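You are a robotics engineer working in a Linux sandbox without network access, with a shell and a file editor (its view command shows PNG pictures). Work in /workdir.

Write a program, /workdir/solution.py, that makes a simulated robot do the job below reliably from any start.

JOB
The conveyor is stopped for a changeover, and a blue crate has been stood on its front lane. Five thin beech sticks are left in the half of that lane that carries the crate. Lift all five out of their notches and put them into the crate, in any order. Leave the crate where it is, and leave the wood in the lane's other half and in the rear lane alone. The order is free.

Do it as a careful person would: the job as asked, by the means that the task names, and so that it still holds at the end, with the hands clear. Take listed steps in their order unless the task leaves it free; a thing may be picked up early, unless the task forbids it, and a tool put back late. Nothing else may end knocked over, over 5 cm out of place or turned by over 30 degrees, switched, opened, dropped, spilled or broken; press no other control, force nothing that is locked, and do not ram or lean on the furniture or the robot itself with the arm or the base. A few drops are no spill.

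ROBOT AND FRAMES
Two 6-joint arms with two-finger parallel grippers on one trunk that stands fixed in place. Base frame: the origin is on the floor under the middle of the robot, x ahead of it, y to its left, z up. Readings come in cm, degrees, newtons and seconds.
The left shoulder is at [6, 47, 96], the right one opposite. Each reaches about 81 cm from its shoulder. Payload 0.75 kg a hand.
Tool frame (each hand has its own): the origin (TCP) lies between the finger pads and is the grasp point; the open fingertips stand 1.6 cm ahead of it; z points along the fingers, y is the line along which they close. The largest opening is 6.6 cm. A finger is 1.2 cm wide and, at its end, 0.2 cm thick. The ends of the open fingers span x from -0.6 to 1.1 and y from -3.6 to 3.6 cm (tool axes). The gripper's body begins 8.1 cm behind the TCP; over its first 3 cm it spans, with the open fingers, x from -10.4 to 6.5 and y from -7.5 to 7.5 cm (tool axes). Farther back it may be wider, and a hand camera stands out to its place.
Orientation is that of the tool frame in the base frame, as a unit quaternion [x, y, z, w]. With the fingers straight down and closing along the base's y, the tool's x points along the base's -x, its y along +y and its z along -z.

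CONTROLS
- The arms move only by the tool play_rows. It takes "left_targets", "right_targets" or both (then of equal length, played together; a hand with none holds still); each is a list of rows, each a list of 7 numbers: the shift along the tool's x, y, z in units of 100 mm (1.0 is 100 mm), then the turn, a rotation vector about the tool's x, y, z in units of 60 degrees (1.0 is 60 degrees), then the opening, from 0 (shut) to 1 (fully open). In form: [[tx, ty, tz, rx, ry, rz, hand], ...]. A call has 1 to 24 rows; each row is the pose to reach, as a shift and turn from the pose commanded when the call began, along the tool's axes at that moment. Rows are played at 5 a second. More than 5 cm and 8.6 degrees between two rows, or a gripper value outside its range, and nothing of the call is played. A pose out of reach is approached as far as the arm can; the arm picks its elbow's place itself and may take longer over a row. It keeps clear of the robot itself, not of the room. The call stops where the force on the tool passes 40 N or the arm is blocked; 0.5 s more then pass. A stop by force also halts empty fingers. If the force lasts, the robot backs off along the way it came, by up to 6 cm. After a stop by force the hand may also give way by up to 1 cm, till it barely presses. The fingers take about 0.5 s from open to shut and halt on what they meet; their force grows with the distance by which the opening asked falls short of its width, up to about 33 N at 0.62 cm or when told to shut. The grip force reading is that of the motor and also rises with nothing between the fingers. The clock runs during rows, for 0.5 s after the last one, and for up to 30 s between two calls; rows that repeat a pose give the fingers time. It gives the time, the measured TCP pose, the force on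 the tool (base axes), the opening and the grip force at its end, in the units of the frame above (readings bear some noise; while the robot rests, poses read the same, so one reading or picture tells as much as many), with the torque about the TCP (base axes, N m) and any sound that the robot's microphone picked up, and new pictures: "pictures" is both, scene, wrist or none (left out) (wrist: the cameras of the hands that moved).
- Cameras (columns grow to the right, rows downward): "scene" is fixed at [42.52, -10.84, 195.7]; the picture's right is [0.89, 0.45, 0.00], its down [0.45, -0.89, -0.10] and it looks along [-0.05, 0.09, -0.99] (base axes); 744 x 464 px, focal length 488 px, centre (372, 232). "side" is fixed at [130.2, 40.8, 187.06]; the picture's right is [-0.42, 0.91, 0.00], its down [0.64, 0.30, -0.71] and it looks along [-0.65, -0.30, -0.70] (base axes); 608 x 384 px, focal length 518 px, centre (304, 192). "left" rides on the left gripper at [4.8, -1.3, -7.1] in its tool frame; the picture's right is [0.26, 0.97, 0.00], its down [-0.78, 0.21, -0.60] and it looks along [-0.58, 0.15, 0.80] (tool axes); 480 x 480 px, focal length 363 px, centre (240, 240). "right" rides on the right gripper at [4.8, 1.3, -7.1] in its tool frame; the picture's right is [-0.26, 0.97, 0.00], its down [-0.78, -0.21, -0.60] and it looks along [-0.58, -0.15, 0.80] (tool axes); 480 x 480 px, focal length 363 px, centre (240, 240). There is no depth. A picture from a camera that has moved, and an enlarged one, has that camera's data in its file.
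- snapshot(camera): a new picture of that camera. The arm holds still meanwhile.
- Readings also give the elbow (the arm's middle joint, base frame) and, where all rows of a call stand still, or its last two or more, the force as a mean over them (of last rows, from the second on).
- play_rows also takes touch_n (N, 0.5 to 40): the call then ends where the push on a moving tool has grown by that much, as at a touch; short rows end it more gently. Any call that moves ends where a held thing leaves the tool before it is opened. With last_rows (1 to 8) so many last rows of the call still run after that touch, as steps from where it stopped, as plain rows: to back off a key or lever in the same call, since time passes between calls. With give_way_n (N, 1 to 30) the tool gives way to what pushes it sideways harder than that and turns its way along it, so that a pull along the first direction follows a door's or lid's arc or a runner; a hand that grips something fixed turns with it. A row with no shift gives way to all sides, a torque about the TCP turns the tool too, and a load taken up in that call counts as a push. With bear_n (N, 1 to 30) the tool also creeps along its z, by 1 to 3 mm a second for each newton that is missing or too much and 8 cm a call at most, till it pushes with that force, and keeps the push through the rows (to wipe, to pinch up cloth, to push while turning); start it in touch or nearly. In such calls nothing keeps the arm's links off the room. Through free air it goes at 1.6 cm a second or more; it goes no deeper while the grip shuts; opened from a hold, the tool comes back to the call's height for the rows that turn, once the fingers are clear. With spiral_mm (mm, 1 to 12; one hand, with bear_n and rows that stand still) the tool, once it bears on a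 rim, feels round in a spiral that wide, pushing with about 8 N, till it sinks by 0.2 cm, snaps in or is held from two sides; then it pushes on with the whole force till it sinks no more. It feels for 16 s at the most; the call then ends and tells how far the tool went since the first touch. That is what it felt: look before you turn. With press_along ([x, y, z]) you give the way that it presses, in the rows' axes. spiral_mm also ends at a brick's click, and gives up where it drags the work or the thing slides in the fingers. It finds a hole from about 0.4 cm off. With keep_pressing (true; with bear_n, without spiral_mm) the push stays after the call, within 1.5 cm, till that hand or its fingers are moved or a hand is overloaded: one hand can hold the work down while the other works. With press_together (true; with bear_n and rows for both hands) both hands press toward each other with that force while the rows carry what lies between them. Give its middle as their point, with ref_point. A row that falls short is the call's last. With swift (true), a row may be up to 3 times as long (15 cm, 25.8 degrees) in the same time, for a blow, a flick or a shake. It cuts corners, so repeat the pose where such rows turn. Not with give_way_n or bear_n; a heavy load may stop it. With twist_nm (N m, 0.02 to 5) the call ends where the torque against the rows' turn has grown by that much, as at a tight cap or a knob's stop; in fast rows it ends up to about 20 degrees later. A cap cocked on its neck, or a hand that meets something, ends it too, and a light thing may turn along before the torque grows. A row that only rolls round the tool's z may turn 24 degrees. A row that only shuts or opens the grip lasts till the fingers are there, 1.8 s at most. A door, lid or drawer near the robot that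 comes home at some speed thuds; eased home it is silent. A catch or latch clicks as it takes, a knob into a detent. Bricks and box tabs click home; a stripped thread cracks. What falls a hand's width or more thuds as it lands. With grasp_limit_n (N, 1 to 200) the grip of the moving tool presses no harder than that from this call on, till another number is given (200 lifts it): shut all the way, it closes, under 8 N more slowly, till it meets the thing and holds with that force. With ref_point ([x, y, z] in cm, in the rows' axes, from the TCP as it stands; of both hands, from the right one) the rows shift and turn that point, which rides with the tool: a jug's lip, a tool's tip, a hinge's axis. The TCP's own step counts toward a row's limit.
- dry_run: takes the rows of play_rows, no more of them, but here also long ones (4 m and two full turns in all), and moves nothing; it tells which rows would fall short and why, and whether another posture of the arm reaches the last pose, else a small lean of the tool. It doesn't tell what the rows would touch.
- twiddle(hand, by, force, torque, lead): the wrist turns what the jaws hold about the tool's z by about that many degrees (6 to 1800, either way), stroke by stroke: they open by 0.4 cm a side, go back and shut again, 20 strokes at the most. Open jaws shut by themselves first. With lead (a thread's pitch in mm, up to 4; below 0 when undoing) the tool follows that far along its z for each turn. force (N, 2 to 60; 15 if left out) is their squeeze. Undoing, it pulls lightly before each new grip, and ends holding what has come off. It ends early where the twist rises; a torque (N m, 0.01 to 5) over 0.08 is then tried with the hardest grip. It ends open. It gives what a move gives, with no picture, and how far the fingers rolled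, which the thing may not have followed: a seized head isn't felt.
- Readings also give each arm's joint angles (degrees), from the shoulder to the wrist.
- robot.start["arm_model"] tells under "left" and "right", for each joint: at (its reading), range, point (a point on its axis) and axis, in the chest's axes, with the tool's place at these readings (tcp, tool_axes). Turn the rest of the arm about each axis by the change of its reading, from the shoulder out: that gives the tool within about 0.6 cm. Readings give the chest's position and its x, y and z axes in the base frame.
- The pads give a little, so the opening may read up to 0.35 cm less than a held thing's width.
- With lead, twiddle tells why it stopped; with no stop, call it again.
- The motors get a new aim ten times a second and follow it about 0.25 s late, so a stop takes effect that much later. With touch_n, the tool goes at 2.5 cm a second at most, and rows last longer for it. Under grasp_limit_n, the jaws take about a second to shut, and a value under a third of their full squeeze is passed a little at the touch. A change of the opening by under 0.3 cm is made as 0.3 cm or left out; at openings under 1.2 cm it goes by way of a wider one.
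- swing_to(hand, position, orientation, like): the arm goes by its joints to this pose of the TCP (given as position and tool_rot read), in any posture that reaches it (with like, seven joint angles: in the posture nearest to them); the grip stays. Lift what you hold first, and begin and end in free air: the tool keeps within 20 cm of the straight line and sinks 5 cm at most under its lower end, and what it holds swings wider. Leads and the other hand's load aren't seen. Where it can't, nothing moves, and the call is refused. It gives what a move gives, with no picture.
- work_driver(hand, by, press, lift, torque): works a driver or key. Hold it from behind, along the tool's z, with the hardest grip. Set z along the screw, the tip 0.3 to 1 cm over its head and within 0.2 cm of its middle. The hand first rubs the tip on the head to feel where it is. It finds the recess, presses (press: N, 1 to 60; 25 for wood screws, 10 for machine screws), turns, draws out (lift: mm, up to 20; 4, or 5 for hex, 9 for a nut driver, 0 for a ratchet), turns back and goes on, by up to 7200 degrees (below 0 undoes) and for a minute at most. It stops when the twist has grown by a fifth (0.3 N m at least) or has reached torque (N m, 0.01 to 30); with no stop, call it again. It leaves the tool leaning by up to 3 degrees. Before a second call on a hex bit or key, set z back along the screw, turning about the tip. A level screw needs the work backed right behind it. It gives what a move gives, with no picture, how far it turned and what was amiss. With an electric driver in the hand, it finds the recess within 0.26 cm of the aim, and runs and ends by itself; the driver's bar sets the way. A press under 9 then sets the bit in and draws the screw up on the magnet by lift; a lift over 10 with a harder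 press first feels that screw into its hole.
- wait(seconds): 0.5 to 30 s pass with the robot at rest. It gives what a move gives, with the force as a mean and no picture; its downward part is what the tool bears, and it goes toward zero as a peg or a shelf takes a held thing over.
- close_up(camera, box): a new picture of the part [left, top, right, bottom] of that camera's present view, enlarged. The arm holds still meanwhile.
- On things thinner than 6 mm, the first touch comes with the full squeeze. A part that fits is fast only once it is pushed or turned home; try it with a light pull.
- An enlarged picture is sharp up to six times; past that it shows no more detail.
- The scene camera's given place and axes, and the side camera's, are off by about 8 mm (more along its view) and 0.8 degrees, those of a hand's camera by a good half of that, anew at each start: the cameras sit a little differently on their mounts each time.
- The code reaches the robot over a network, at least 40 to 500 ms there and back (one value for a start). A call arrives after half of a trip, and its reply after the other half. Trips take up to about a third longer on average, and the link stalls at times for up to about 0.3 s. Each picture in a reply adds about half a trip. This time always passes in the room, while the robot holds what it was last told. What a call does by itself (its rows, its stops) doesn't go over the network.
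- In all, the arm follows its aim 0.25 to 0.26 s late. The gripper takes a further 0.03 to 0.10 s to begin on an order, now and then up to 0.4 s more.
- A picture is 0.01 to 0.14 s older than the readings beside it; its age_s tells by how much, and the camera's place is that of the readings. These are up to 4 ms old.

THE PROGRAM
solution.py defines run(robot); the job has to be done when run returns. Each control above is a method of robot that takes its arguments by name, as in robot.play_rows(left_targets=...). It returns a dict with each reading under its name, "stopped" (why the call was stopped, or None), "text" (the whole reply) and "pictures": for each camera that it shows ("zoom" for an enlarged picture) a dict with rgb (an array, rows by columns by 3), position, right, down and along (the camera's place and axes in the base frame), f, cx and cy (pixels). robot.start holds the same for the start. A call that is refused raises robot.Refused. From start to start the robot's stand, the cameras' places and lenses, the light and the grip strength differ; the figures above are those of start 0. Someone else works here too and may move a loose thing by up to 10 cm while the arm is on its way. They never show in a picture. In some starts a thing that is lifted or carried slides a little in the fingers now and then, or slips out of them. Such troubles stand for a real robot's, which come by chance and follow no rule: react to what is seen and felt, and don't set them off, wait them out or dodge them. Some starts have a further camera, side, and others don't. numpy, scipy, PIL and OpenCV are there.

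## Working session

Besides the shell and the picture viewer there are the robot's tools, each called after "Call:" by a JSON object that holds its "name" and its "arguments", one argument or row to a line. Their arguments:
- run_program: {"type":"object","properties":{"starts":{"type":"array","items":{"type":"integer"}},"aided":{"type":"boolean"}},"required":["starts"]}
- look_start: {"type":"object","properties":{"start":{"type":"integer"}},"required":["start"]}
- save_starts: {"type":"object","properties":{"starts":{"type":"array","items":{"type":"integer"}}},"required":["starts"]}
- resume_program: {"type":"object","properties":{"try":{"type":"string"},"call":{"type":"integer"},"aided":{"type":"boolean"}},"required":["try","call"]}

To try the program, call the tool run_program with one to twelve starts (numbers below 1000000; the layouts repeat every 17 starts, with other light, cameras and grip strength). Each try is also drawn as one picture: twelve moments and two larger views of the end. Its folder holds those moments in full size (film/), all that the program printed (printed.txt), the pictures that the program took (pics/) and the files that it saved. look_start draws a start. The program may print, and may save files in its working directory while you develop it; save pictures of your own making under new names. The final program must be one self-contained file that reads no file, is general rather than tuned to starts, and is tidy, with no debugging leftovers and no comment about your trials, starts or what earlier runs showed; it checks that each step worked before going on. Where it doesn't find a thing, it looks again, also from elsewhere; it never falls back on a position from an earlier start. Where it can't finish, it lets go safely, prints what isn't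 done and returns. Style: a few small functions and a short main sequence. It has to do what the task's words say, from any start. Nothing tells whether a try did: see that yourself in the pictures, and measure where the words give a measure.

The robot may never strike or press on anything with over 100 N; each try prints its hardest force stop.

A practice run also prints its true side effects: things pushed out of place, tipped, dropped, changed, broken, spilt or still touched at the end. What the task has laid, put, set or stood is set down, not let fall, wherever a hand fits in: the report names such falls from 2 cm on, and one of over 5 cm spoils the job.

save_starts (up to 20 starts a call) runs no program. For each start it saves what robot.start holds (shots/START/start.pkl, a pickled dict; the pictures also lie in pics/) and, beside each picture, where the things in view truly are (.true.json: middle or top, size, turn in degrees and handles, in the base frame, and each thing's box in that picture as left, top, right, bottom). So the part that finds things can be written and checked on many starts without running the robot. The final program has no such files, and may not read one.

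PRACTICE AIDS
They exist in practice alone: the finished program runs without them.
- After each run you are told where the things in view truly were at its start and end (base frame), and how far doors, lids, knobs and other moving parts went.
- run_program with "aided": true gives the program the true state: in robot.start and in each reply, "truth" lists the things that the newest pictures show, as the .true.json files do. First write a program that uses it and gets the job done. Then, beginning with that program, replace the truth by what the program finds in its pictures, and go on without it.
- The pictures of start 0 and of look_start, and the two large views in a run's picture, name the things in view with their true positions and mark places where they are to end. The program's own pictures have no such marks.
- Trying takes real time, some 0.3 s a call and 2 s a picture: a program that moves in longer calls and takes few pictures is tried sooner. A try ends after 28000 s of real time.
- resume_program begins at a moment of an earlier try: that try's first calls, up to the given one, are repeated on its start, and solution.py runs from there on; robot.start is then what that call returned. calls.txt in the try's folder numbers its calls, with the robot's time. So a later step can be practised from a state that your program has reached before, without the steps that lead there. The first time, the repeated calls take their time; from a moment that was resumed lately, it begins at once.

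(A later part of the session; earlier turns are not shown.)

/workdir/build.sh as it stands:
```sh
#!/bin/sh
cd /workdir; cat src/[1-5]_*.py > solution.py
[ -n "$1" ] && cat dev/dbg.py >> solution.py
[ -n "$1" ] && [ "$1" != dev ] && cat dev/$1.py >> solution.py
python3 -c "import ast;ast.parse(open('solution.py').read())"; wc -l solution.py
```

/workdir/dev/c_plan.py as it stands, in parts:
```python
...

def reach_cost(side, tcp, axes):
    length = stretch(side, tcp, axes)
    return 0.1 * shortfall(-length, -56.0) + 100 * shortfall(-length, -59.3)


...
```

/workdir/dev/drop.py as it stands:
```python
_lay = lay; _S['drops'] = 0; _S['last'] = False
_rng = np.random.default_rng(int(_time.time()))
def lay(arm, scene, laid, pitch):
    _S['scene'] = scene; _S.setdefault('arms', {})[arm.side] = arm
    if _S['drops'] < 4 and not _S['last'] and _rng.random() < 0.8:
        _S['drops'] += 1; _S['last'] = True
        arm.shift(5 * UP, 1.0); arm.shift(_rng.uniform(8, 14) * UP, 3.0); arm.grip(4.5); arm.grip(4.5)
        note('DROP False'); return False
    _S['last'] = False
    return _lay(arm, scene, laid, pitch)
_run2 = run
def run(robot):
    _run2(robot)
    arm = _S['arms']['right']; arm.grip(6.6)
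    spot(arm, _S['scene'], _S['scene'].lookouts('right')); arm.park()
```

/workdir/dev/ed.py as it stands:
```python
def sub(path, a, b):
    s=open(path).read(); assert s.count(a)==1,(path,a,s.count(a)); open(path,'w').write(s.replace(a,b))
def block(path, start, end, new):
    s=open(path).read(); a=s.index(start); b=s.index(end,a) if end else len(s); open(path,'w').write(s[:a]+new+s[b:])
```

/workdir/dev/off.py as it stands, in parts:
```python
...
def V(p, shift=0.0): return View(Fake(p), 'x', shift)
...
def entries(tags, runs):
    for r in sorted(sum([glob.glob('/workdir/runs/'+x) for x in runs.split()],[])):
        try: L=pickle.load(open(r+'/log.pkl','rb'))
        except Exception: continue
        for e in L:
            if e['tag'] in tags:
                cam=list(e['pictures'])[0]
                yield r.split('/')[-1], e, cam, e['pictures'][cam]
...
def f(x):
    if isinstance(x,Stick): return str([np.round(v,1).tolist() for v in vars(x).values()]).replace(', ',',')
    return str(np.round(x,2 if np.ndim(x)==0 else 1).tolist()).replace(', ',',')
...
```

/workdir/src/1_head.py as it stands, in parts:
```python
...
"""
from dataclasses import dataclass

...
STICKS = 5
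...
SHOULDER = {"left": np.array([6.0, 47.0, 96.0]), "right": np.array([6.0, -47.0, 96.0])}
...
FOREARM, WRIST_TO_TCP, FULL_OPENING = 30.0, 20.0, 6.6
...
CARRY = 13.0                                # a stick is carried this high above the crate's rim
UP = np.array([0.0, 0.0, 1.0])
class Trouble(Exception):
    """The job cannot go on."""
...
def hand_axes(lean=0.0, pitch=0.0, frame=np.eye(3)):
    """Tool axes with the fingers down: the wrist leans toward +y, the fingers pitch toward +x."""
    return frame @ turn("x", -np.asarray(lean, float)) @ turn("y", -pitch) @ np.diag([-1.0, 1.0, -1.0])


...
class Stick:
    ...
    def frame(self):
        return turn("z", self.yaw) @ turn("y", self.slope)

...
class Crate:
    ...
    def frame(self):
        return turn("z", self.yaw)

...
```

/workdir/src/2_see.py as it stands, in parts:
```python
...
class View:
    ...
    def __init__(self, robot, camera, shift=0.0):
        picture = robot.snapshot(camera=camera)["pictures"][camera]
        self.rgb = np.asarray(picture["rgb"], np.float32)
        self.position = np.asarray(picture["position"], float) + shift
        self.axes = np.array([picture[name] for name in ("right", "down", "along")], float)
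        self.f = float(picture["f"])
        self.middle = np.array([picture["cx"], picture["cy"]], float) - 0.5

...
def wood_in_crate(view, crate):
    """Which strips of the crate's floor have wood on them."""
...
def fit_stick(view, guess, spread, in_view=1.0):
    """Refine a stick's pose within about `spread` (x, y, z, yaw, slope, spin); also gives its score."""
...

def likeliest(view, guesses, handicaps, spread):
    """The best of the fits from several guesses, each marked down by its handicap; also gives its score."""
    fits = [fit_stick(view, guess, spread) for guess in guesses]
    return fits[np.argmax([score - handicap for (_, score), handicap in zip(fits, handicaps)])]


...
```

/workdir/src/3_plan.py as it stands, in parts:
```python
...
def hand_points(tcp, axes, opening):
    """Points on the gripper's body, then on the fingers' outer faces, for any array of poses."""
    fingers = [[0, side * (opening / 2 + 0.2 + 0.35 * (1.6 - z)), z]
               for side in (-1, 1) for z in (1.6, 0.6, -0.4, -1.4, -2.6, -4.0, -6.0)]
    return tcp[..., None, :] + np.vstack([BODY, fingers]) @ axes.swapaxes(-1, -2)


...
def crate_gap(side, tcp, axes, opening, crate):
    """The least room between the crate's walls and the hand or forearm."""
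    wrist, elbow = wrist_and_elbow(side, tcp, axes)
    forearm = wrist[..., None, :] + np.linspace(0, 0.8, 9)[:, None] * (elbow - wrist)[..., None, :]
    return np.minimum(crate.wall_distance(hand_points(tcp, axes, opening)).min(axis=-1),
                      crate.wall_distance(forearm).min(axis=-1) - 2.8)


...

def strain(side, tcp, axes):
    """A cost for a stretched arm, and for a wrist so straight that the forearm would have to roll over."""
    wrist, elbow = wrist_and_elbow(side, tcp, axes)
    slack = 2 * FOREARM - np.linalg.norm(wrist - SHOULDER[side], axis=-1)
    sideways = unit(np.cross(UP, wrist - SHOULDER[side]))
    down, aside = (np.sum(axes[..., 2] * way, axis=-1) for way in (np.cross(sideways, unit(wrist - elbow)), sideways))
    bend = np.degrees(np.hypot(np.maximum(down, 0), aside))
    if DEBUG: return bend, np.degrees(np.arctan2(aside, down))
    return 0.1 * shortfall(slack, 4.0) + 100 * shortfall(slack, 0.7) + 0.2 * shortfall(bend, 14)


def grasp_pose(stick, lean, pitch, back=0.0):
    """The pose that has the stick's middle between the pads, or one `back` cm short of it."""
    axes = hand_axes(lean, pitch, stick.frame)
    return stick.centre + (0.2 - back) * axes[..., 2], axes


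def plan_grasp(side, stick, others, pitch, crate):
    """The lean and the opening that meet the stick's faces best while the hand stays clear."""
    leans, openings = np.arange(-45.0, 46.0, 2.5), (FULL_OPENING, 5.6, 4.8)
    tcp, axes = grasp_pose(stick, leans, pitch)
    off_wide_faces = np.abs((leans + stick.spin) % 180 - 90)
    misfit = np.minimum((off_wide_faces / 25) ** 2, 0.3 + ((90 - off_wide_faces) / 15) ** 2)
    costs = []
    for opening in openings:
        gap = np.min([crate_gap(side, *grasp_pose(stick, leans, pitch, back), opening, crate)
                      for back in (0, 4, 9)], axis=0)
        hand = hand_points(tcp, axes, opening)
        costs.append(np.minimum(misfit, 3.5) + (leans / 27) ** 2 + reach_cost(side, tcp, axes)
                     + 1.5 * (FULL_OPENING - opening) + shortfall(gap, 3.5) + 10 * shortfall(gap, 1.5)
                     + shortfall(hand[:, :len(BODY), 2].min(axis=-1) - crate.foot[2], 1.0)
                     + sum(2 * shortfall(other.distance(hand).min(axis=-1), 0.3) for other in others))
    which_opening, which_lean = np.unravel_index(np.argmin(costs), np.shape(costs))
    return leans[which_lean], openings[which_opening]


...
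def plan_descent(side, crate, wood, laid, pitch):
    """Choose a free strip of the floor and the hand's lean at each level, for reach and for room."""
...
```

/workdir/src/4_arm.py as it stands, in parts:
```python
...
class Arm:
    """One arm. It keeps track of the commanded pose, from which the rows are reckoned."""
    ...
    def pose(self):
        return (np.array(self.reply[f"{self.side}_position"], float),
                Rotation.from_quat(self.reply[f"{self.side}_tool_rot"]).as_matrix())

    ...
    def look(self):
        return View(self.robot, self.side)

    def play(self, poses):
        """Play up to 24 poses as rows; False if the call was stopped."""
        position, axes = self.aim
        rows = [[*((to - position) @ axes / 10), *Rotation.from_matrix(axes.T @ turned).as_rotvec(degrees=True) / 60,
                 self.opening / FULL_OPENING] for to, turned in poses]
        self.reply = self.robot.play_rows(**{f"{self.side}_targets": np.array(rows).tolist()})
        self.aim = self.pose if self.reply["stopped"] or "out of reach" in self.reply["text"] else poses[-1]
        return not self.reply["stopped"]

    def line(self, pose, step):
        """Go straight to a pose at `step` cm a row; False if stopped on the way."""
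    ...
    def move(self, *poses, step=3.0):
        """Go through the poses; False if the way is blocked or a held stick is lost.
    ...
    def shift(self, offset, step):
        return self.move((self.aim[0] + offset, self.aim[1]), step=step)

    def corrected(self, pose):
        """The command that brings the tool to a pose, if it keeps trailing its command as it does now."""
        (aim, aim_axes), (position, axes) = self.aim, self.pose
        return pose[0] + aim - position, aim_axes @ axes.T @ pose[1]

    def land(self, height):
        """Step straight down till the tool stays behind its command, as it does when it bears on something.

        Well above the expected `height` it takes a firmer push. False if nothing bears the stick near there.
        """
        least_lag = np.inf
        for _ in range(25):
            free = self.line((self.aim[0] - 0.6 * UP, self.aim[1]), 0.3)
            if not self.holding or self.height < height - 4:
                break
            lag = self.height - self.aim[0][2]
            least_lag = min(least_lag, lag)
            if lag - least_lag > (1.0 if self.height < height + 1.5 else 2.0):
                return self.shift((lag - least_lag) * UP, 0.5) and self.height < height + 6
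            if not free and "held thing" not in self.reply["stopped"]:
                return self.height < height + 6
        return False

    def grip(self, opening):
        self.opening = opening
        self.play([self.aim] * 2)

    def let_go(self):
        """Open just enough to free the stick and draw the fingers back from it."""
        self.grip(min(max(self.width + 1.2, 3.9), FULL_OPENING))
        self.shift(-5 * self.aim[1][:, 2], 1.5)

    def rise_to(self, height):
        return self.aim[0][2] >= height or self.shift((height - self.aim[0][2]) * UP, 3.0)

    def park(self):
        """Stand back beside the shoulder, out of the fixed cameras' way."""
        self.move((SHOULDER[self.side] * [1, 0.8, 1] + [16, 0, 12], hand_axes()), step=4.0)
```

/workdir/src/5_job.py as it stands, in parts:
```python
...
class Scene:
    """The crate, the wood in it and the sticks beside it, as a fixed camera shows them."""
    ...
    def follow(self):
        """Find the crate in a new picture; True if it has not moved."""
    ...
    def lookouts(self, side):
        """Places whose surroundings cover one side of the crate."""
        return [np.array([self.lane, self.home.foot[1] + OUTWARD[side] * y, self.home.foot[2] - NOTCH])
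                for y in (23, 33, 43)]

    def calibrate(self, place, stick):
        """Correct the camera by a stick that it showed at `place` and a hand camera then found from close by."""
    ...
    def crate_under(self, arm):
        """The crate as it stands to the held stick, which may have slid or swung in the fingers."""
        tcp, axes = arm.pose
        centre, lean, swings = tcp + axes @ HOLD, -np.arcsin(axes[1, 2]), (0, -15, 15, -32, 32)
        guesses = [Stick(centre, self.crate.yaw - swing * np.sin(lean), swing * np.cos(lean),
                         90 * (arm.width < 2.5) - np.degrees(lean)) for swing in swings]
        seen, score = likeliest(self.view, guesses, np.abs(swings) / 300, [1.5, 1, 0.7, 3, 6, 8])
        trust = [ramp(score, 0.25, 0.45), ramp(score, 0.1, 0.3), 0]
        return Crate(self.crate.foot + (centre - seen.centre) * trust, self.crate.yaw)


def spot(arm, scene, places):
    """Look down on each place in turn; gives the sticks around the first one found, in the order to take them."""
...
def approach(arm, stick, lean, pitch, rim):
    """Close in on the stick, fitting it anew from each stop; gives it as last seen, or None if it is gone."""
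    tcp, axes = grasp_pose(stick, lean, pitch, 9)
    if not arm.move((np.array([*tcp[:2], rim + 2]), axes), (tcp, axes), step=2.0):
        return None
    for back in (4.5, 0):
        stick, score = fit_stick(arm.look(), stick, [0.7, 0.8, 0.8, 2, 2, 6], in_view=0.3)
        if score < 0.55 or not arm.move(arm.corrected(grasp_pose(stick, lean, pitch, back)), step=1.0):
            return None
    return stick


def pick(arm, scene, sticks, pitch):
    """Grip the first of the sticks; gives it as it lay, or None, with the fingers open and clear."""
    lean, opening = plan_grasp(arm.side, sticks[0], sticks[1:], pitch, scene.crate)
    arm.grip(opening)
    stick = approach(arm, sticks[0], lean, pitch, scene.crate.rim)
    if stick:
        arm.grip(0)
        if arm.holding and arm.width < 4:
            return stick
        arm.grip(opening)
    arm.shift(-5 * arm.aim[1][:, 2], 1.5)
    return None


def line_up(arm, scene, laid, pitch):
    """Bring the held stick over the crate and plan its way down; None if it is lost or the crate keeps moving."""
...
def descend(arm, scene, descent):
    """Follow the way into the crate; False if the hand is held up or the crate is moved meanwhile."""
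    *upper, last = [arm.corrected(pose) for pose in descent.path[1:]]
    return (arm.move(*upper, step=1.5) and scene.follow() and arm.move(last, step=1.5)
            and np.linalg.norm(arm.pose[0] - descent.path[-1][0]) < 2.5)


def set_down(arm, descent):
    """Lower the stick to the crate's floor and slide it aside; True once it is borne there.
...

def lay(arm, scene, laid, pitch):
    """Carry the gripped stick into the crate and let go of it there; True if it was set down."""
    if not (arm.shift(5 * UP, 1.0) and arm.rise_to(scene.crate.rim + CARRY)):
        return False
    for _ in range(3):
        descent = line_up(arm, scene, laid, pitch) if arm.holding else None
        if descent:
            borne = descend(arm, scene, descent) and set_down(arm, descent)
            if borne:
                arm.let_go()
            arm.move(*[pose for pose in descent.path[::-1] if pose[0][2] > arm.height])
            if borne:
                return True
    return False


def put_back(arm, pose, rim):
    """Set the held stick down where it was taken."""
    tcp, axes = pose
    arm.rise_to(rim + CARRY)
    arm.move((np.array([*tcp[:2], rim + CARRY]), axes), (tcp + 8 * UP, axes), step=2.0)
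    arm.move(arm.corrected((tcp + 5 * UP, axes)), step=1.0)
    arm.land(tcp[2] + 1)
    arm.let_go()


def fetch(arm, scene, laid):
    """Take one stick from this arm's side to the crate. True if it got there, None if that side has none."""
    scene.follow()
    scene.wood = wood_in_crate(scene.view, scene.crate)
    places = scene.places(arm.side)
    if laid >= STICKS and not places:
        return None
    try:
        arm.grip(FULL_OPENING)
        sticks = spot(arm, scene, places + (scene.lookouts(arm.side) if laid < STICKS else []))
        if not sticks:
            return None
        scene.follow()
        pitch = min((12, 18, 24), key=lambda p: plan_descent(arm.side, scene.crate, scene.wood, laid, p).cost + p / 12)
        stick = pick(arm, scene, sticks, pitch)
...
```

```bash
cd /workdir && cat > /tmp/a.py <<'E'
import sys; sys.path.insert(0,'dev')
from off import *
import collections
c=collections.Counter()
for r in sorted(glob.glob('runs/*')):
    try: L=pickle.load(open(r+'/log.pkl','rb'))
    except Exception: continue
    for e in L: c[(r[5:8],e['tag'])]+=1
print([(k,v) for k,v in c.items() if 'over' in k[1] or 'held' in k[1] or 'lift' in k[1]])
ims=[p['rgb'] for r,e,cam,p in entries(('over',),'00*')]
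print(len(ims))
ims=ims[::max(1,len(ims)//8)][:8]
im=np.vstack([np.hstack(ims[:4]),np.hstack(ims[4:8])])
cv2.imwrite('v/a.png',cv2.resize(im,None,fx=.7,fy=.7)[...,::-1])
E
sed -i '/if DEBUG/d' src/3_plan.py; python3 /tmp/a.py
```

```text
Traceback (most recent call last):
  File "/tmp/a.py", line 8, in <module>
    for e in L: c[(r[5:8],e['tag'])]+=1
                          ~^^^^^^^
KeyError: 'tag'
```

View /workdir/v/a.png

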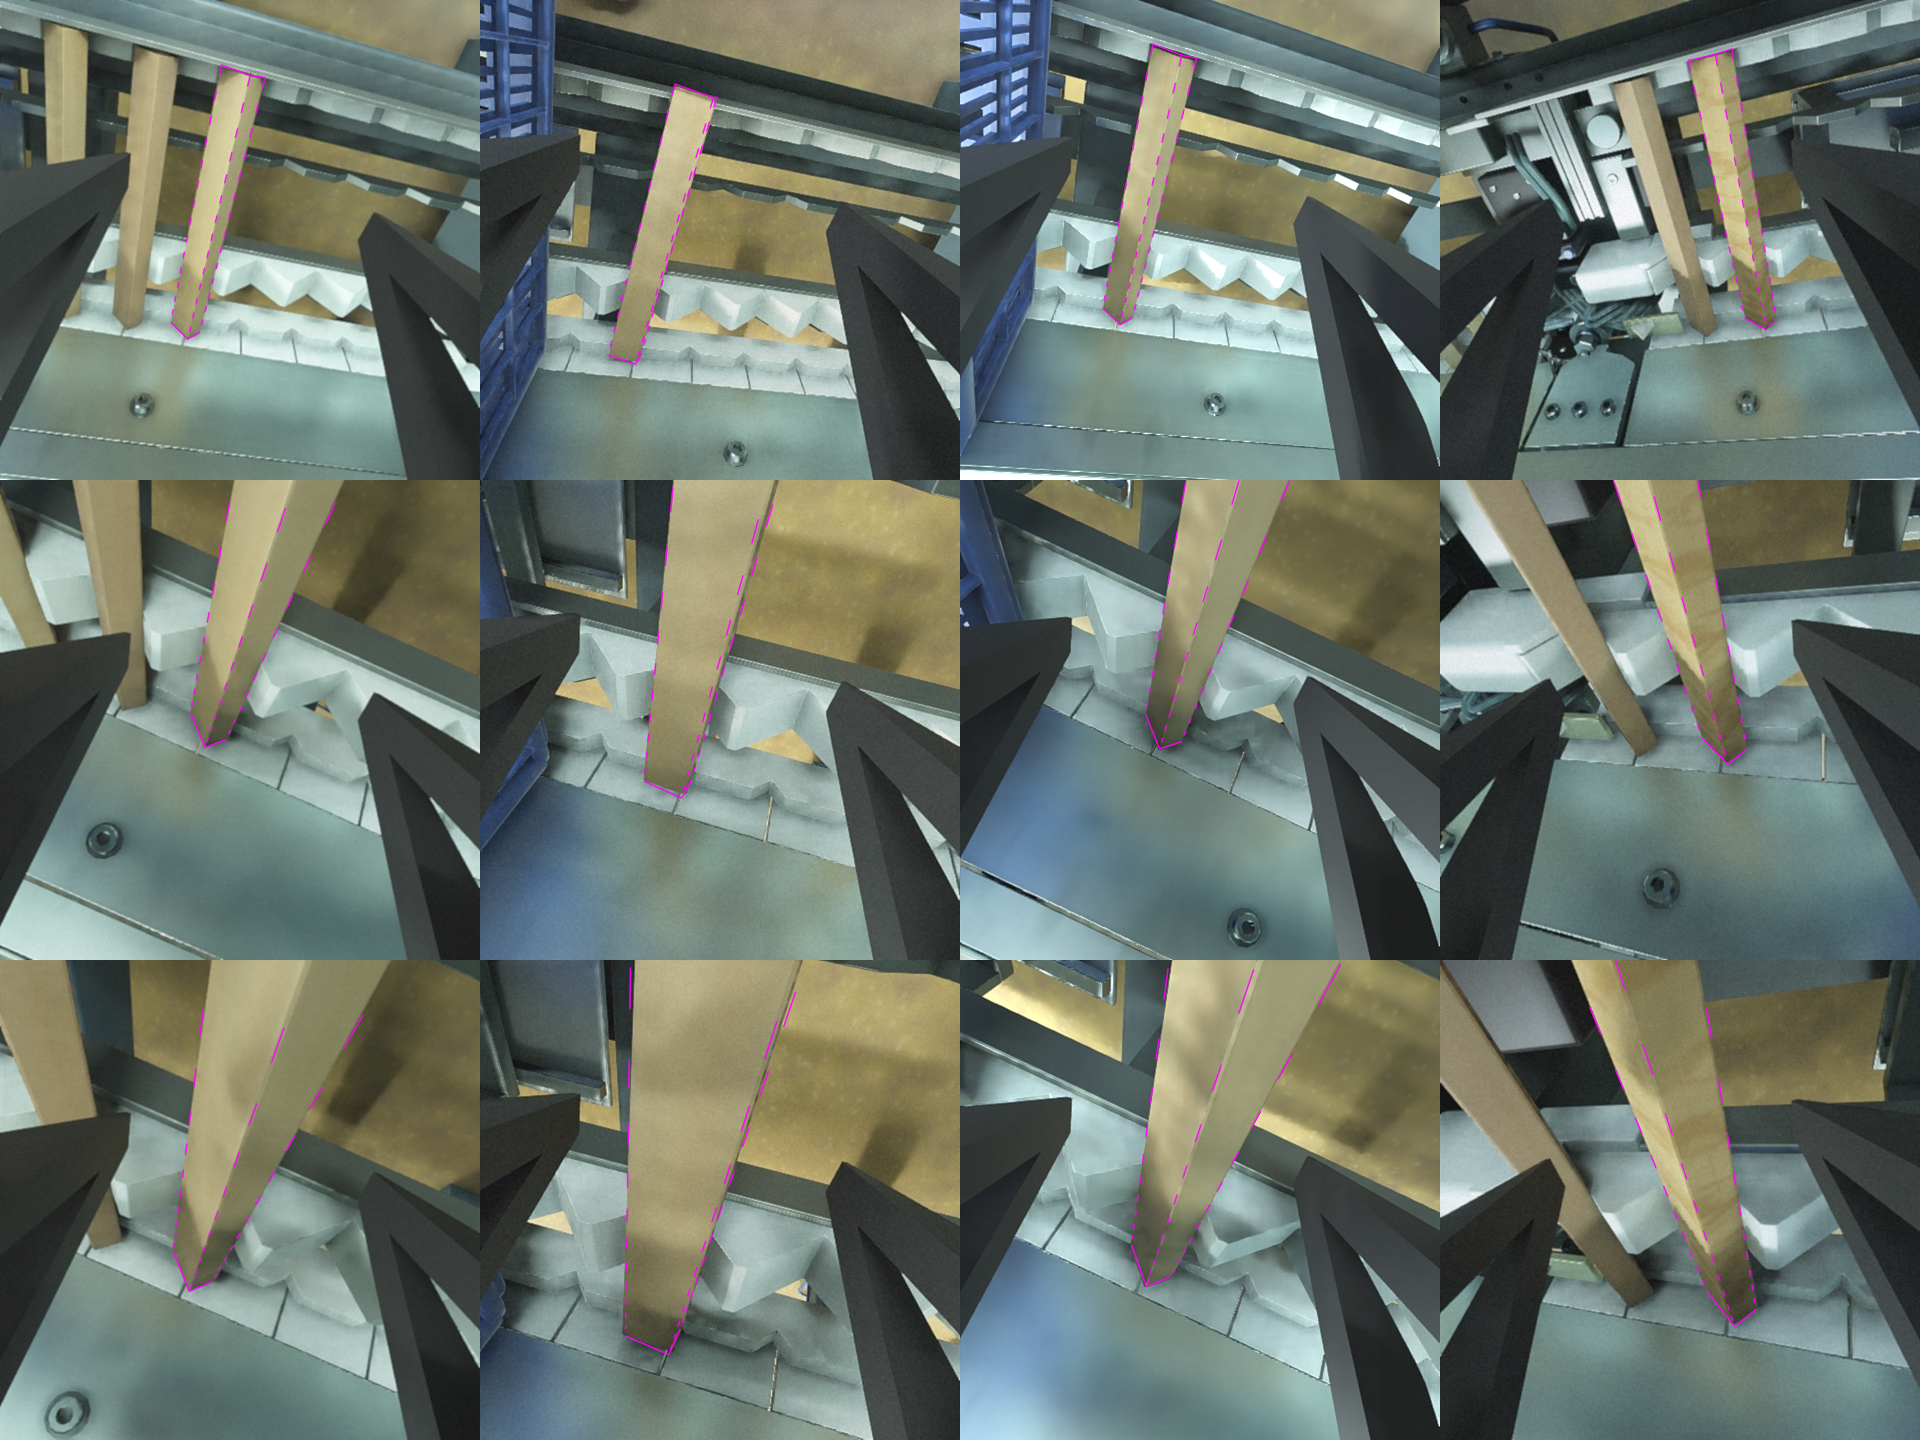

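```bash
cd /workdir && cat > /tmp/e.py <<'E'
import sys; sys.path.insert(0,'dev')
from ed import *
P,A,J='src/3_plan.py','src/4_arm.py','src/5_job.py'
sub(P,'def strain(side, tcp, axes):','def reach_cost(side, tcp, axes):')
sub(P,'''    costs = []
    for opening in openings:
        gap = np.min([crate_gap(side, *grasp_pose(stick, leans, pitch, back), opening, crate)
                      for back in (0, 4, 9)], axis=0)
        hand = hand_points(tcp, axes, opening)
        costs.append(np.minimum(misfit, 3.5) + (leans / 27) ** 2 + reach_cost(side, tcp, axes)
''','''    way_in = [grasp_pose(stick, leans, pitch, back) for back in (0, 4, 9)]
    strain = np.max([reach_cost(side, *pose) for pose in way_in], axis=0)
    costs = []
    for opening in openings:
        gap = np.min([crate_gap(side, *pose, opening, crate) for pose in way_in], axis=0)
        hand = hand_points(tcp, axes, opening)
        costs.append(np.minimum(misfit, 3.5) + (leans / 27) ** 2 + strain
''')
sub(A,'''        """Play up to 24 poses as rows; False if the call was stopped."""''','''        """Play up to 24 poses as rows; False if the call was stopped or fell well short."""''')
sub(A,'''        self.aim = self.pose if self.reply["stopped"] or "out of reach" in self.reply["text"] else poses[-1]
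        return not self.reply["stopped"]
''','''        stopped, short = self.reply["stopped"], "out of reach" in self.reply["text"]
        self.aim = self.pose if stopped or short else poses[-1]
        return not stopped and np.linalg.norm(self.aim[0] - poses[-1][0]) < 3
''')
sub(A,'''            free = self.line((self.aim[0] - 0.6 * UP, self.aim[1]), 0.3)
''','''            self.line((self.aim[0] - 0.6 * UP, self.aim[1]), 0.3)
''')
sub(A,'''            if not free and "held thing" not in self.reply["stopped"]:''','''            if self.reply["stopped"] and "held thing" not in self.reply["stopped"]:''')
sub(A,'''    def rise_to(self, height):
        return self.aim[0][2] >= height or self.shift((height - self.aim[0][2]) * UP, 3.0)
''','''    def rise_to(self, height):
        """Go straight up; if the arm can't as it stands, it sets the hand upright on the way."""
        above = np.array([*self.aim[0][:2], height])
        return self.aim[0][2] >= height or self.move((above, self.aim[1])) or self.move((above, hand_axes()))
''')
sub(J,'(0, -15, 15, -32, 32)','(0, -15, 15)')
sub(J,'''        return Crate(self.crate.foot + (centre - seen.centre) * trust, self.crate.yaw)''',
'''        return Crate(self.crate.foot + np.clip(centre - seen.centre, -2.5, 2.5) * trust, self.crate.yaw)''')
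E
python3 /tmp/e.py; grep -n "fit_stick\|likeliest\|spot\|pick\|plan_grasp\|fetch " runs/017_start207/trace.txt | cut -c1-170 | head -40;  grep -n "fit_stick\|spot\|pick\|plan_grasp\|fetch \|places" runs/017_start221/trace.txt | cut -c1-190
```

```text
2:  #7 likeliest [[[50.5,37.6,73.7],2.0,-4.5,42.8] 0.91] err[1.1,-1.0,1.2] y0 t45 e3.6
3: #7 spot 6 [[[50.5,37.6,73.7],2.0,-4.5,42.8] [[50.9,31.0,74.3],1.8,-2.6,44.4] [[50.8,24.7,75.2],0.2,0.6,46.6]]
4:  #8 plan_grasp [25.0 6.6] 12
5:   #12 fit_stick [[[50.2,39.2,72.7],3.6,-0.9,44.5] 0.89] err[0.8,0.6,0.2] y0 t45 e3.6
6:   #14 fit_stick [[[50.4,39.1,73.1],3.0,0.2,46.3] 0.91] err[1.0,0.5,0.6] y0 t45 e3.6
7: #16 pick True w 1.83
11:#22 fetch left 0 -> False
13:  #26 likeliest [[[49.4,35.2,75.0],11.4,3.2,133.5] 0.85] err[0.9,-1.1,1.2] y9 t135 e7.5
14: #26 spot 6 [[[49.4,35.2,75.0],11.4,3.2,133.5] [[50.9,24.3,74.7],1.3,-1.8,45.8]]
15:  #27 plan_grasp [-20.0 6.6] 12
16:   #31 fit_stick [[[48.8,34.1,73.9],10.0,6.3,132.0] 0.83] err[0.3,-2.2,0.1] y9 t135 e7.5
17:   #33 fit_stick [[[49.2,34.4,73.8],10.8,7.1,131.7] 0.79] err[0.7,-1.9,-0.0] y9 t135 e7.5
18: #37 pick False w 6.6
19:#39 fetch left 0 -> False
21:  #43 likeliest [[[49.6,34.7,75.3],15.7,3.1,131.9] 0.87] err[0.9,-1.1,1.5] y14 t135 e7.2
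22: #43 spot 6 [[[49.6,34.7,75.3],15.7,3.1,131.9] [[51.0,24.2,74.3],1.9,-3.0,45.8]]
23:  #44 plan_grasp [-17.5 6.6] 12
24:   #48 fit_stick [[[49.1,33.7,74.0],14.3,5.5,131.4] 0.81] err[0.4,-2.1,0.2] y14 t135 e7.2
25:   #50 fit_stick [[[49.1,33.9,74.1],15.3,6.8,129.6] 0.83] err[0.4,-1.9,0.3] y14 t135 e7.2
26: #52 pick True w 3.81
28:#55 fetch left 0 -> False
30:  #59 likeliest [[[50.2,36.4,74.8],7.8,-2.6,2.8] 0.81] err[1.2,-1.0,1.0] y5 t176 e3.8
31: #59 spot 6 [[[50.2,36.4,74.8],7.8,-2.6,2.8] [[54.3,30.6,72.4],1.1,2.3,38.5] [[50.8,24.7,75.3],0.5,-0.0,46.5]]
32:  #60 plan_grasp [-2.5 6.6] 12
33:   #64 fit_stick [[[50.1,35.8,74.1],6.6,0.5,-6.7] 0.81] err[1.1,-1.6,0.3] y5 t176 e3.8
34:   #66 fit_stick [[[50.1,36.0,74.3],7.1,1.6,-2.6] 0.86] err[1.1,-1.4,0.5] y5 t176 e3.8
35: #68 pick True w 3.18
38:#74 fetch left 0 -> False
40:  #78 likeliest [[[49.4,38.8,75.1],-4.7,2.1,37.2] 0.9] err[1.0,-0.7,1.3] y-7 t40 e7.2
41: #78 spot 6 [[[49.4,38.8,75.1],-4.7,2.1,37.2] [[51.0,31.2,74.2],1.9,-3.4,44.4]]
42:  #79 plan_grasp [-27.5 6.6] 12
43:   #83 fit_stick [[[49.6,40.3,73.9],-6.4,5.4,29.2] 0.31] err[1.2,0.8,0.1] y-7 t40 e7.2
44: #84 pick False w 6.6
45:#86 fetch left 0 -> False
47:  #90 likeliest [[[49.5,38.8,75.1],-4.8,2.0,36.9] 0.9] err[1.1,-0.7,1.3] y-7 t40 e7.2
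48: #90 spot 6 [[[49.5,38.8,75.1],-4.8,2.0,36.9] [[51.0,31.2,74.4],1.8,-3.1,44.5]]
49:  #91 plan_grasp [-27.5 6.6] 12
50:   #95 fit_stick [[[48.4,37.1,73.6],-6.6,4.9,38.0] 0.88] err[-0.0,-2.4,-0.2] y-7 t40 e7.2
51:   #97 fit_stick [[[48.6,37.5,73.5],-6.0,5.1,50.8] 0.88] err[0.2,-2.0,-0.3] y-7 t40 e7.2
52: #99 pick True w 3.21
1: #4 places [[52.8,38.1,74.4] [52.8,31.4,74.4] [52.6,24.7,74.4]] crate [[45.5,1.6,75.7],-1.1] err[3.5,0.1,1.9] wood []
3: #7 spot 6 [[[49.5,39.0,72.2],0.4,-2.6,42.8] [[49.7,32.2,72.2],0.8,-2.7,44.0]]
4:  #8 plan_grasp [7.5 6.6] 12
5:   #12 fit_stick [[[49.0,38.9,72.2],0.8,-2.8,44.4] 0.92] err[-0.5,0.4,-0.3] y0 t45 e3.6
6:   #14 fit_stick [[[48.6,38.9,72.4],0.6,-2.4,43.6] 0.92] err[-0.9,0.4,-0.1] y0 t45 e3.6
7: #16 pick True w 1.5
11:#22 fetch left 0 -> False
12: #23 places [[48.5,25.6,72.4]] crate [[41.4,2.5,73.7],-1.0] err[-0.6,1.0,-0.1] wood []
15: #28 spot 4 [[[46.8,30.6,73.8],-0.1,-0.5,121.3] [[49.6,25.7,72.2],0.9,-1.9,42.1]]
16:  #29 plan_grasp [-5.0 6.6] 12
17:   #33 fit_stick [[[46.3,30.5,74.8],-0.0,0.1,132.9] 0.68] err[-0.6,0.2,0.0] y-1 t157 e4.1
18:   #35 fit_stick [[[45.9,30.6,75.3],2.0,-0.6,147.4] 0.43] err[-1.0,0.3,0.5] y-1 t157 e4.1
19: #36 pick False w 6.6
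20:#38 fetch left 0 -> False
21: #39 places [[48.5,25.6,72.4]] crate [[41.4,2.5,73.7],-1.0] err[-0.6,1.0,-0.1] wood []
24: #44 spot 4 [[[46.8,30.6,73.7],-0.0,-0.7,121.1] [[49.5,25.6,72.4],0.6,-1.1,45.5]]
25:  #45 plan_grasp [-5.0 6.6] 12
26:   #49 fit_stick [[[46.5,30.6,74.4],-0.1,0.3,135.6] 0.68] err[-0.4,0.3,-0.4] y-1 t157 e4.1
27:   #51 fit_stick [[[46.4,30.5,75.5],1.0,-2.1,138.0] 0.47] err[-0.5,0.2,0.7] y-1 t157 e4.1
28: #52 pick False w 6.6
29:#54 fetch left 0 -> False
30: #55 places [[48.5,25.6,72.4]] crate [[41.3,2.5,73.7],-1.1] err[-0.7,1.0,-0.1] wood []
33: #60 spot 4 [[[46.8,30.6,73.8],0.0,-0.7,121.1] [[49.5,25.7,72.7],0.5,-0.3,45.6]]
34:  #61 plan_grasp [-2.5 6.6] 12
35:   #65 fit_stick [[[46.5,30.6,74.3],-0.2,0.6,133.6] 0.68] err[-0.4,0.3,-0.5] y-1 t157 e4.1
36:   #67 fit_stick [[[46.1,30.6,74.7],-0.1,1.2,137.9] 0.69] err[-0.8,0.3,-0.1] y-1 t157 e4.1
37: #69 pick True w 3.57
45:#104 fetch left 0 -> True
46: #105 places [[48.5,25.6,72.4]] crate [[41.4,2.5,73.7],-1.1] err[-0.6,1.0,-0.1] wood [[-8.5 -4.25]]
48: #108 spot 4 [[[49.5,25.5,72.7],0.5,-0.2,47.1]]
49:  #109 plan_grasp [22.5 6.6] 12
50:   #113 fit_stick [[[49.7,25.5,72.4],0.6,0.2,45.0] 0.95] err[0.2,0.4,-0.1] y0 t45 e3.6
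51:   #115 fit_stick [[[49.9,25.5,72.4],0.7,0.2,47.6] 0.94] err[0.4,0.4,-0.1] y0 t45 e3.6
52: #117 pick True w 1.83
56:#123 fetch left 1 -> False
57: #124 places [[49.4,24.6,72.4]] crate [[42.1,2.5,73.7],-1.1] err[0.1,1.0,-0.1] wood [[-8.5 -4.25]]
59: #127 spot 4 [[[49.5,24.4,72.7],7.9,-4.2,93.5]]
60:  #128 plan_grasp [27.5 6.6] 12
61:   #132 fit_stick [[[49.7,24.4,73.1],8.9,-1.5,91.7] 0.91] err[0.1,0.4,-0.6] y7 t90 e3.5
62:   #134 fit_stick [[[50.0,24.5,73.4],8.1,-0.1,91.0] 0.89] err[0.4,0.5,-0.3] y7 t90 e3.5
63: #136 pick True w 1.83
70:#172 fetch left 1 -> True
71: #173 places [] crate [[42.1,2.4,73.7],-1.1] err[0.1,0.9,-0.1] wood [[-12.5 -4.0]]
72: #180 spot 3 []
73:#182 fetch left 2 -> None
74: #183 places [[48.7,-28.0,72.4] [48.7,-34.7,72.4]] crate [[42.1,2.4,73.7],-1.1] err[0.1,0.9,-0.1] wood [[-12.5 -4.0]]
76: #186 spot 5 [[[48.2,-29.8,71.3],-2.7,0.9,40.8] [[47.9,-36.7,71.2],-2.1,0.4,43.2]]
77:  #187 plan_grasp [17.5 6.6] 12
78:   #191 fit_stick [[[48.8,-29.8,71.9],-3.7,-0.1,43.2] 1.03] err[-0.6,-0.9,-0.6] y0 t45 e3.6
79:   #193 fit_stick [[[49.0,-29.8,72.0],-3.9,-0.1,43.4] 1.02] err[-0.4,-0.9,-0.5] y0 t45 e3.6
80: #195 pick True w 1.59
83:#201 fetch right 2 -> False
84: #202 places [[49.0,-28.9,72.4] [49.0,-34.7,72.4]] crate [[42.4,2.4,73.7],-1.1] err[0.4,0.9,-0.1] wood [[-12.5 -4.0]]
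86: #205 spot 5 [[[48.1,-30.7,71.4],-2.8,1.2,136.0] [[47.9,-36.6,71.4],-2.5,1.2,43.5]]
87:  #206 plan_grasp [-12.5 6.6] 12
88:   #210 fit_stick [[[48.3,-29.9,72.2],-3.3,2.0,134.2] 1.06] err[-1.1,-0.1,-0.3] y0 t45 e3.6
89:   #212 fit_stick [[[48.3,-30.0,72.3],-3.4,2.6,133.8] 1.05] err[-1.1,-0.2,-0.2] y0 t45 e3.6
90: #214 pick True w 1.83
96:#252 fetch right 2 -> True
97: #253 places [[49.1,-34.7,72.4]] crate [[42.4,2.3,73.7],-0.9] err[0.4,0.9,-0.1] wood [[-12.25 -4.0] [4.75 7.25]]
99: #256 spot 4 [[[48.1,-36.3,71.9],-2.9,2.7,44.8]]
100:  #257 plan_grasp [25.0 6.6] 12
101:   #261 fit_stick [[[48.7,-36.4,72.3],-4.2,1.0,44.7] 0.92] err[-0.9,-0.8,-0.2] y0 t45 e3.6
102:   #263 fit_stick [[[49.1,-36.5,72.2],-4.1,0.3,44.3] 0.92] err[-0.5,-0.9,-0.3] y0 t45 e3.6
103: #265 pick True w 1.56
106:#271 fetch right 3 -> False
107: #272 places [[49.1,-35.6,72.3]] crate [[42.4,1.5,73.6],-1.0] err[0.4,0.1,-0.2] wood [[-12.5 -4.0] [4.75 7.25]]
109: #275 spot 4 [[[48.3,-36.3,71.7],-3.0,1.9,44.6]]
110:  #276 plan_grasp [25.0 6.6] 12
111:   #280 fit_stick [[[48.7,-36.5,72.2],-4.1,0.3,45.1] 0.91] err[-1.0,-0.9,-0.3] y0 t135 e3.6
112:   #282 fit_stick [[[48.7,-36.4,72.2],-4.0,-0.2,44.2] 0.9] err[-1.0,-0.8,-0.3] y0 t135 e3.6
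113: #284 pick True w 1.65
119:#321 fetch right 3 -> True
120: #322 places [] crate [[41.6,0.2,73.5],-0.4] err[-0.3,-0.9,-0.3] wood [[-12.25 -4.0] [4.75 7.75] [10.0 12.0]]
121: #329 spot 3 []
122:#331 fetch right 4 -> None
123: #332 places [] crate [[41.6,0.2,73.5],-0.4] err[-0.3,-0.9,-0.3] wood [[-12.25 -4.0] [4.75 7.75] [10.0 12.0]]
124: #339 spot 3 []
125:#341 fetch left 4 -> None
126: #342 places [] crate [[41.6,0.2,73.5],-0.4] err[-0.3,-0.9,-0.3] wood [[-12.25 -4.0] [4.75 7.75] [10.0 12.0]]
127: #349 spot 3 []
128:#351 fetch right 4 -> None
130:#358 spot 3 []
```

```bash
cd /workdir && cat > /tmp/e.py <<'E'
import sys; sys.path.insert(0,'dev')
from ed import *
H,S,P,A,J='src/1_head.py','src/2_see.py','src/3_plan.py','src/4_arm.py','src/5_job.py'
sub(H,'from dataclasses import dataclass','from dataclasses import dataclass, replace')
sub(S,'def likeliest(view, guesses, handicaps, spread):','def likeliest(view, guesses, handicaps, spread, in_view=1.0):')
sub(S,'fits = [fit_stick(view, guess, spread) for guess in guesses]','fits = [fit_stick(view, guess, spread, in_view) for guess in guesses]')
block(J,'    for back in (4.5, 0):','def pick(','''    for back, least_score in ((4.5, 0.45), (0, 0.25)):
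        guesses = [replace(stick, centre=stick.centre + aside * stick.frame[:, 1]) for aside in (0, -1.5, 1.5)]
        seen, score = likeliest(arm.look(), guesses, (0, 0.04, 0.04), [0.7, 0.8, 0.8, 2, 2, 6], in_view=0.3)
        stick = seen if score > 0.45 else stick
        if score < least_score or not arm.move(arm.corrected(grasp_pose(stick, lean, pitch, back)), step=1.0):
            return None
    return stick


''')
block(J,'def lay(',None,'''def lay(arm, scene, laid, pitch):
    """Carry the gripped stick into the crate and let go of it there; True if it was set down."""
    if not (arm.shift(5 * UP, 1.0) and arm.rise_to(scene.crate.rim + CARRY)):
        return False
    for _ in range(3):
        descent = line_up(arm, scene, laid, pitch) if arm.holding else None
        if descent:
            borne = descend(arm, scene, descent) and set_down(arm, descent)
            if borne:
                arm.let_go()
            arm.move(*[pose for pose in descent.path[::-1] if pose[0][2] > arm.height])
            if borne:
                return True
    return False


def put_back(arm, pose, rim):
    """Set the held stick down where it was taken or, if the hand can't get there, where it is."""
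    tcp, axes = pose
    over = np.array([*tcp[:2], rim + CARRY])
    if arm.rise_to(over[2]) and arm.move((over, axes), (tcp + 8 * UP, axes), step=2.0):
        arm.move(arm.corrected((tcp + 5 * UP, axes)), step=1.0)
    arm.land(tcp[2] + 1)
    arm.let_go()


def fetch(arm, scene, laid):
    """Take one stick from this arm's side to the crate. True if it got there, None if that side has none."""
    scene.follow()
    scene.wood = wood_in_crate(scene.view, scene.crate)
    places = scene.places(arm.side)
    if laid >= STICKS and not places:
        return None
    arm.grip(FULL_OPENING)
    sticks = spot(arm, scene, places + (scene.lookouts(arm.side) if laid < STICKS else []))
    if not sticks:
        return None
    scene.follow()
    pitch = min((12, 18, 24), key=lambda p: plan_descent(arm.side, scene.crate, scene.wood, laid, p).cost + p / 12)
    stick = pick(arm, scene, sticks, pitch)
    if not stick:
        return False
    origin = arm.pose
    if places:
        scene.calibrate(places[0], stick)
    try:
        return lay(arm, scene, laid, pitch)
    finally:
        if arm.holding:
            put_back(arm, origin, scene.crate.rim)


def withdraw(arm, rim):
    if not arm.rise_to(rim + 8):
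        raise Trouble(f"the {arm.side} hand can't be lifted clear")
    arm.park()


def run(robot):
    arms = [Arm(robot, side) for side in SHOULDER]
    laid = 0
    try:
        for arm in arms:
            arm.park()
        scene = Scene(robot)
        for arm in arms * 2:
            for _ in range(STICKS + 2):
                try:
                    arrived = fetch(arm, scene, laid)
                finally:
                    withdraw(arm, scene.crate.rim)
                if arrived is None:
                    break
                laid += arrived
    except (Trouble, robot.Refused) as trouble:
        print(f"Stopped: {trouble}.")
    print("All five sticks are in the crate." if laid >= STICKS else
          f"Not done: only {laid} of the five sticks are known to be in the crate.")
''')
sub('dev/drop.py',"    arm = _S['arms']['right']; arm.grip(6.6)\n    spot(arm, _S['scene'], _S['scene'].lookouts('right')); arm.park()\n","")
E
python3 /tmp/e.py; ./build.sh drop
cat > dev/t_hover.py <<'E'
from off import *
import re, ast
# replay hover fits of logged runs with the multi-start
R=[]
for r in sorted(sum([glob.glob('/workdir/runs/'+x) for x in sys.argv[1].split()],[])):
    L={e['n']:e for e in pickle.load(open(r+'/log.pkl','rb'))}
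    prev=None
    for l in open(r+'/trace.txt'):
        m=re.match(r' *#(\d+) (spot \d+ \[|fit_stick \[)(\[\[.*?\],[^\]]*\])(?: ([\d.]+))?',l)
        if not m: continue
        a=ast.literal_eval(m[3]); s=Stick(np.array(a[0]),*a[1:])
        if m[2].startswith('fit'):
            e=L[int(m[1])]; v=V(list(e['pictures'].values())[0])
            G=[replace(prev,centre=prev.centre+y*prev.frame[:,1]) for y in (0,-1.5,1.5)]
            seen,sc=likeliest(v,G,(0,.04,.04),[0.7,0.8,0.8,2,2,6],0.3)
            d=seen.centre-s.centre
            R.append(sc)
            if np.abs(d[1])>0.4 or sc<0.7: print(r[-12:],m[1],'old',m[4],'new %.2f'%sc,f(d))
        prev=s
print(len(R))
E
cd dev; time python3 t_hover.py '017_*'
```

```text
862 solution.py
017_start207 83 old 0.31 new 0.87 [-1.2,-3.2,-0.3]
017_start221 33 old 0.68 new 0.68 [-0.0,0.0,-0.0]
017_start221 35 old 0.43 new 0.70 [0.1,0.0,-0.4]
017_start221 49 old 0.68 new 0.68 [-0.1,-0.0,0.1]
017_start221 51 old 0.47 new 0.68 [-0.4,0.1,-0.6]
017_start221 65 old 0.68 new 0.68 [-0.1,-0.0,-0.1]
105
real	0m59.741s
user	0m59.047s
sys	0m0.598s
```

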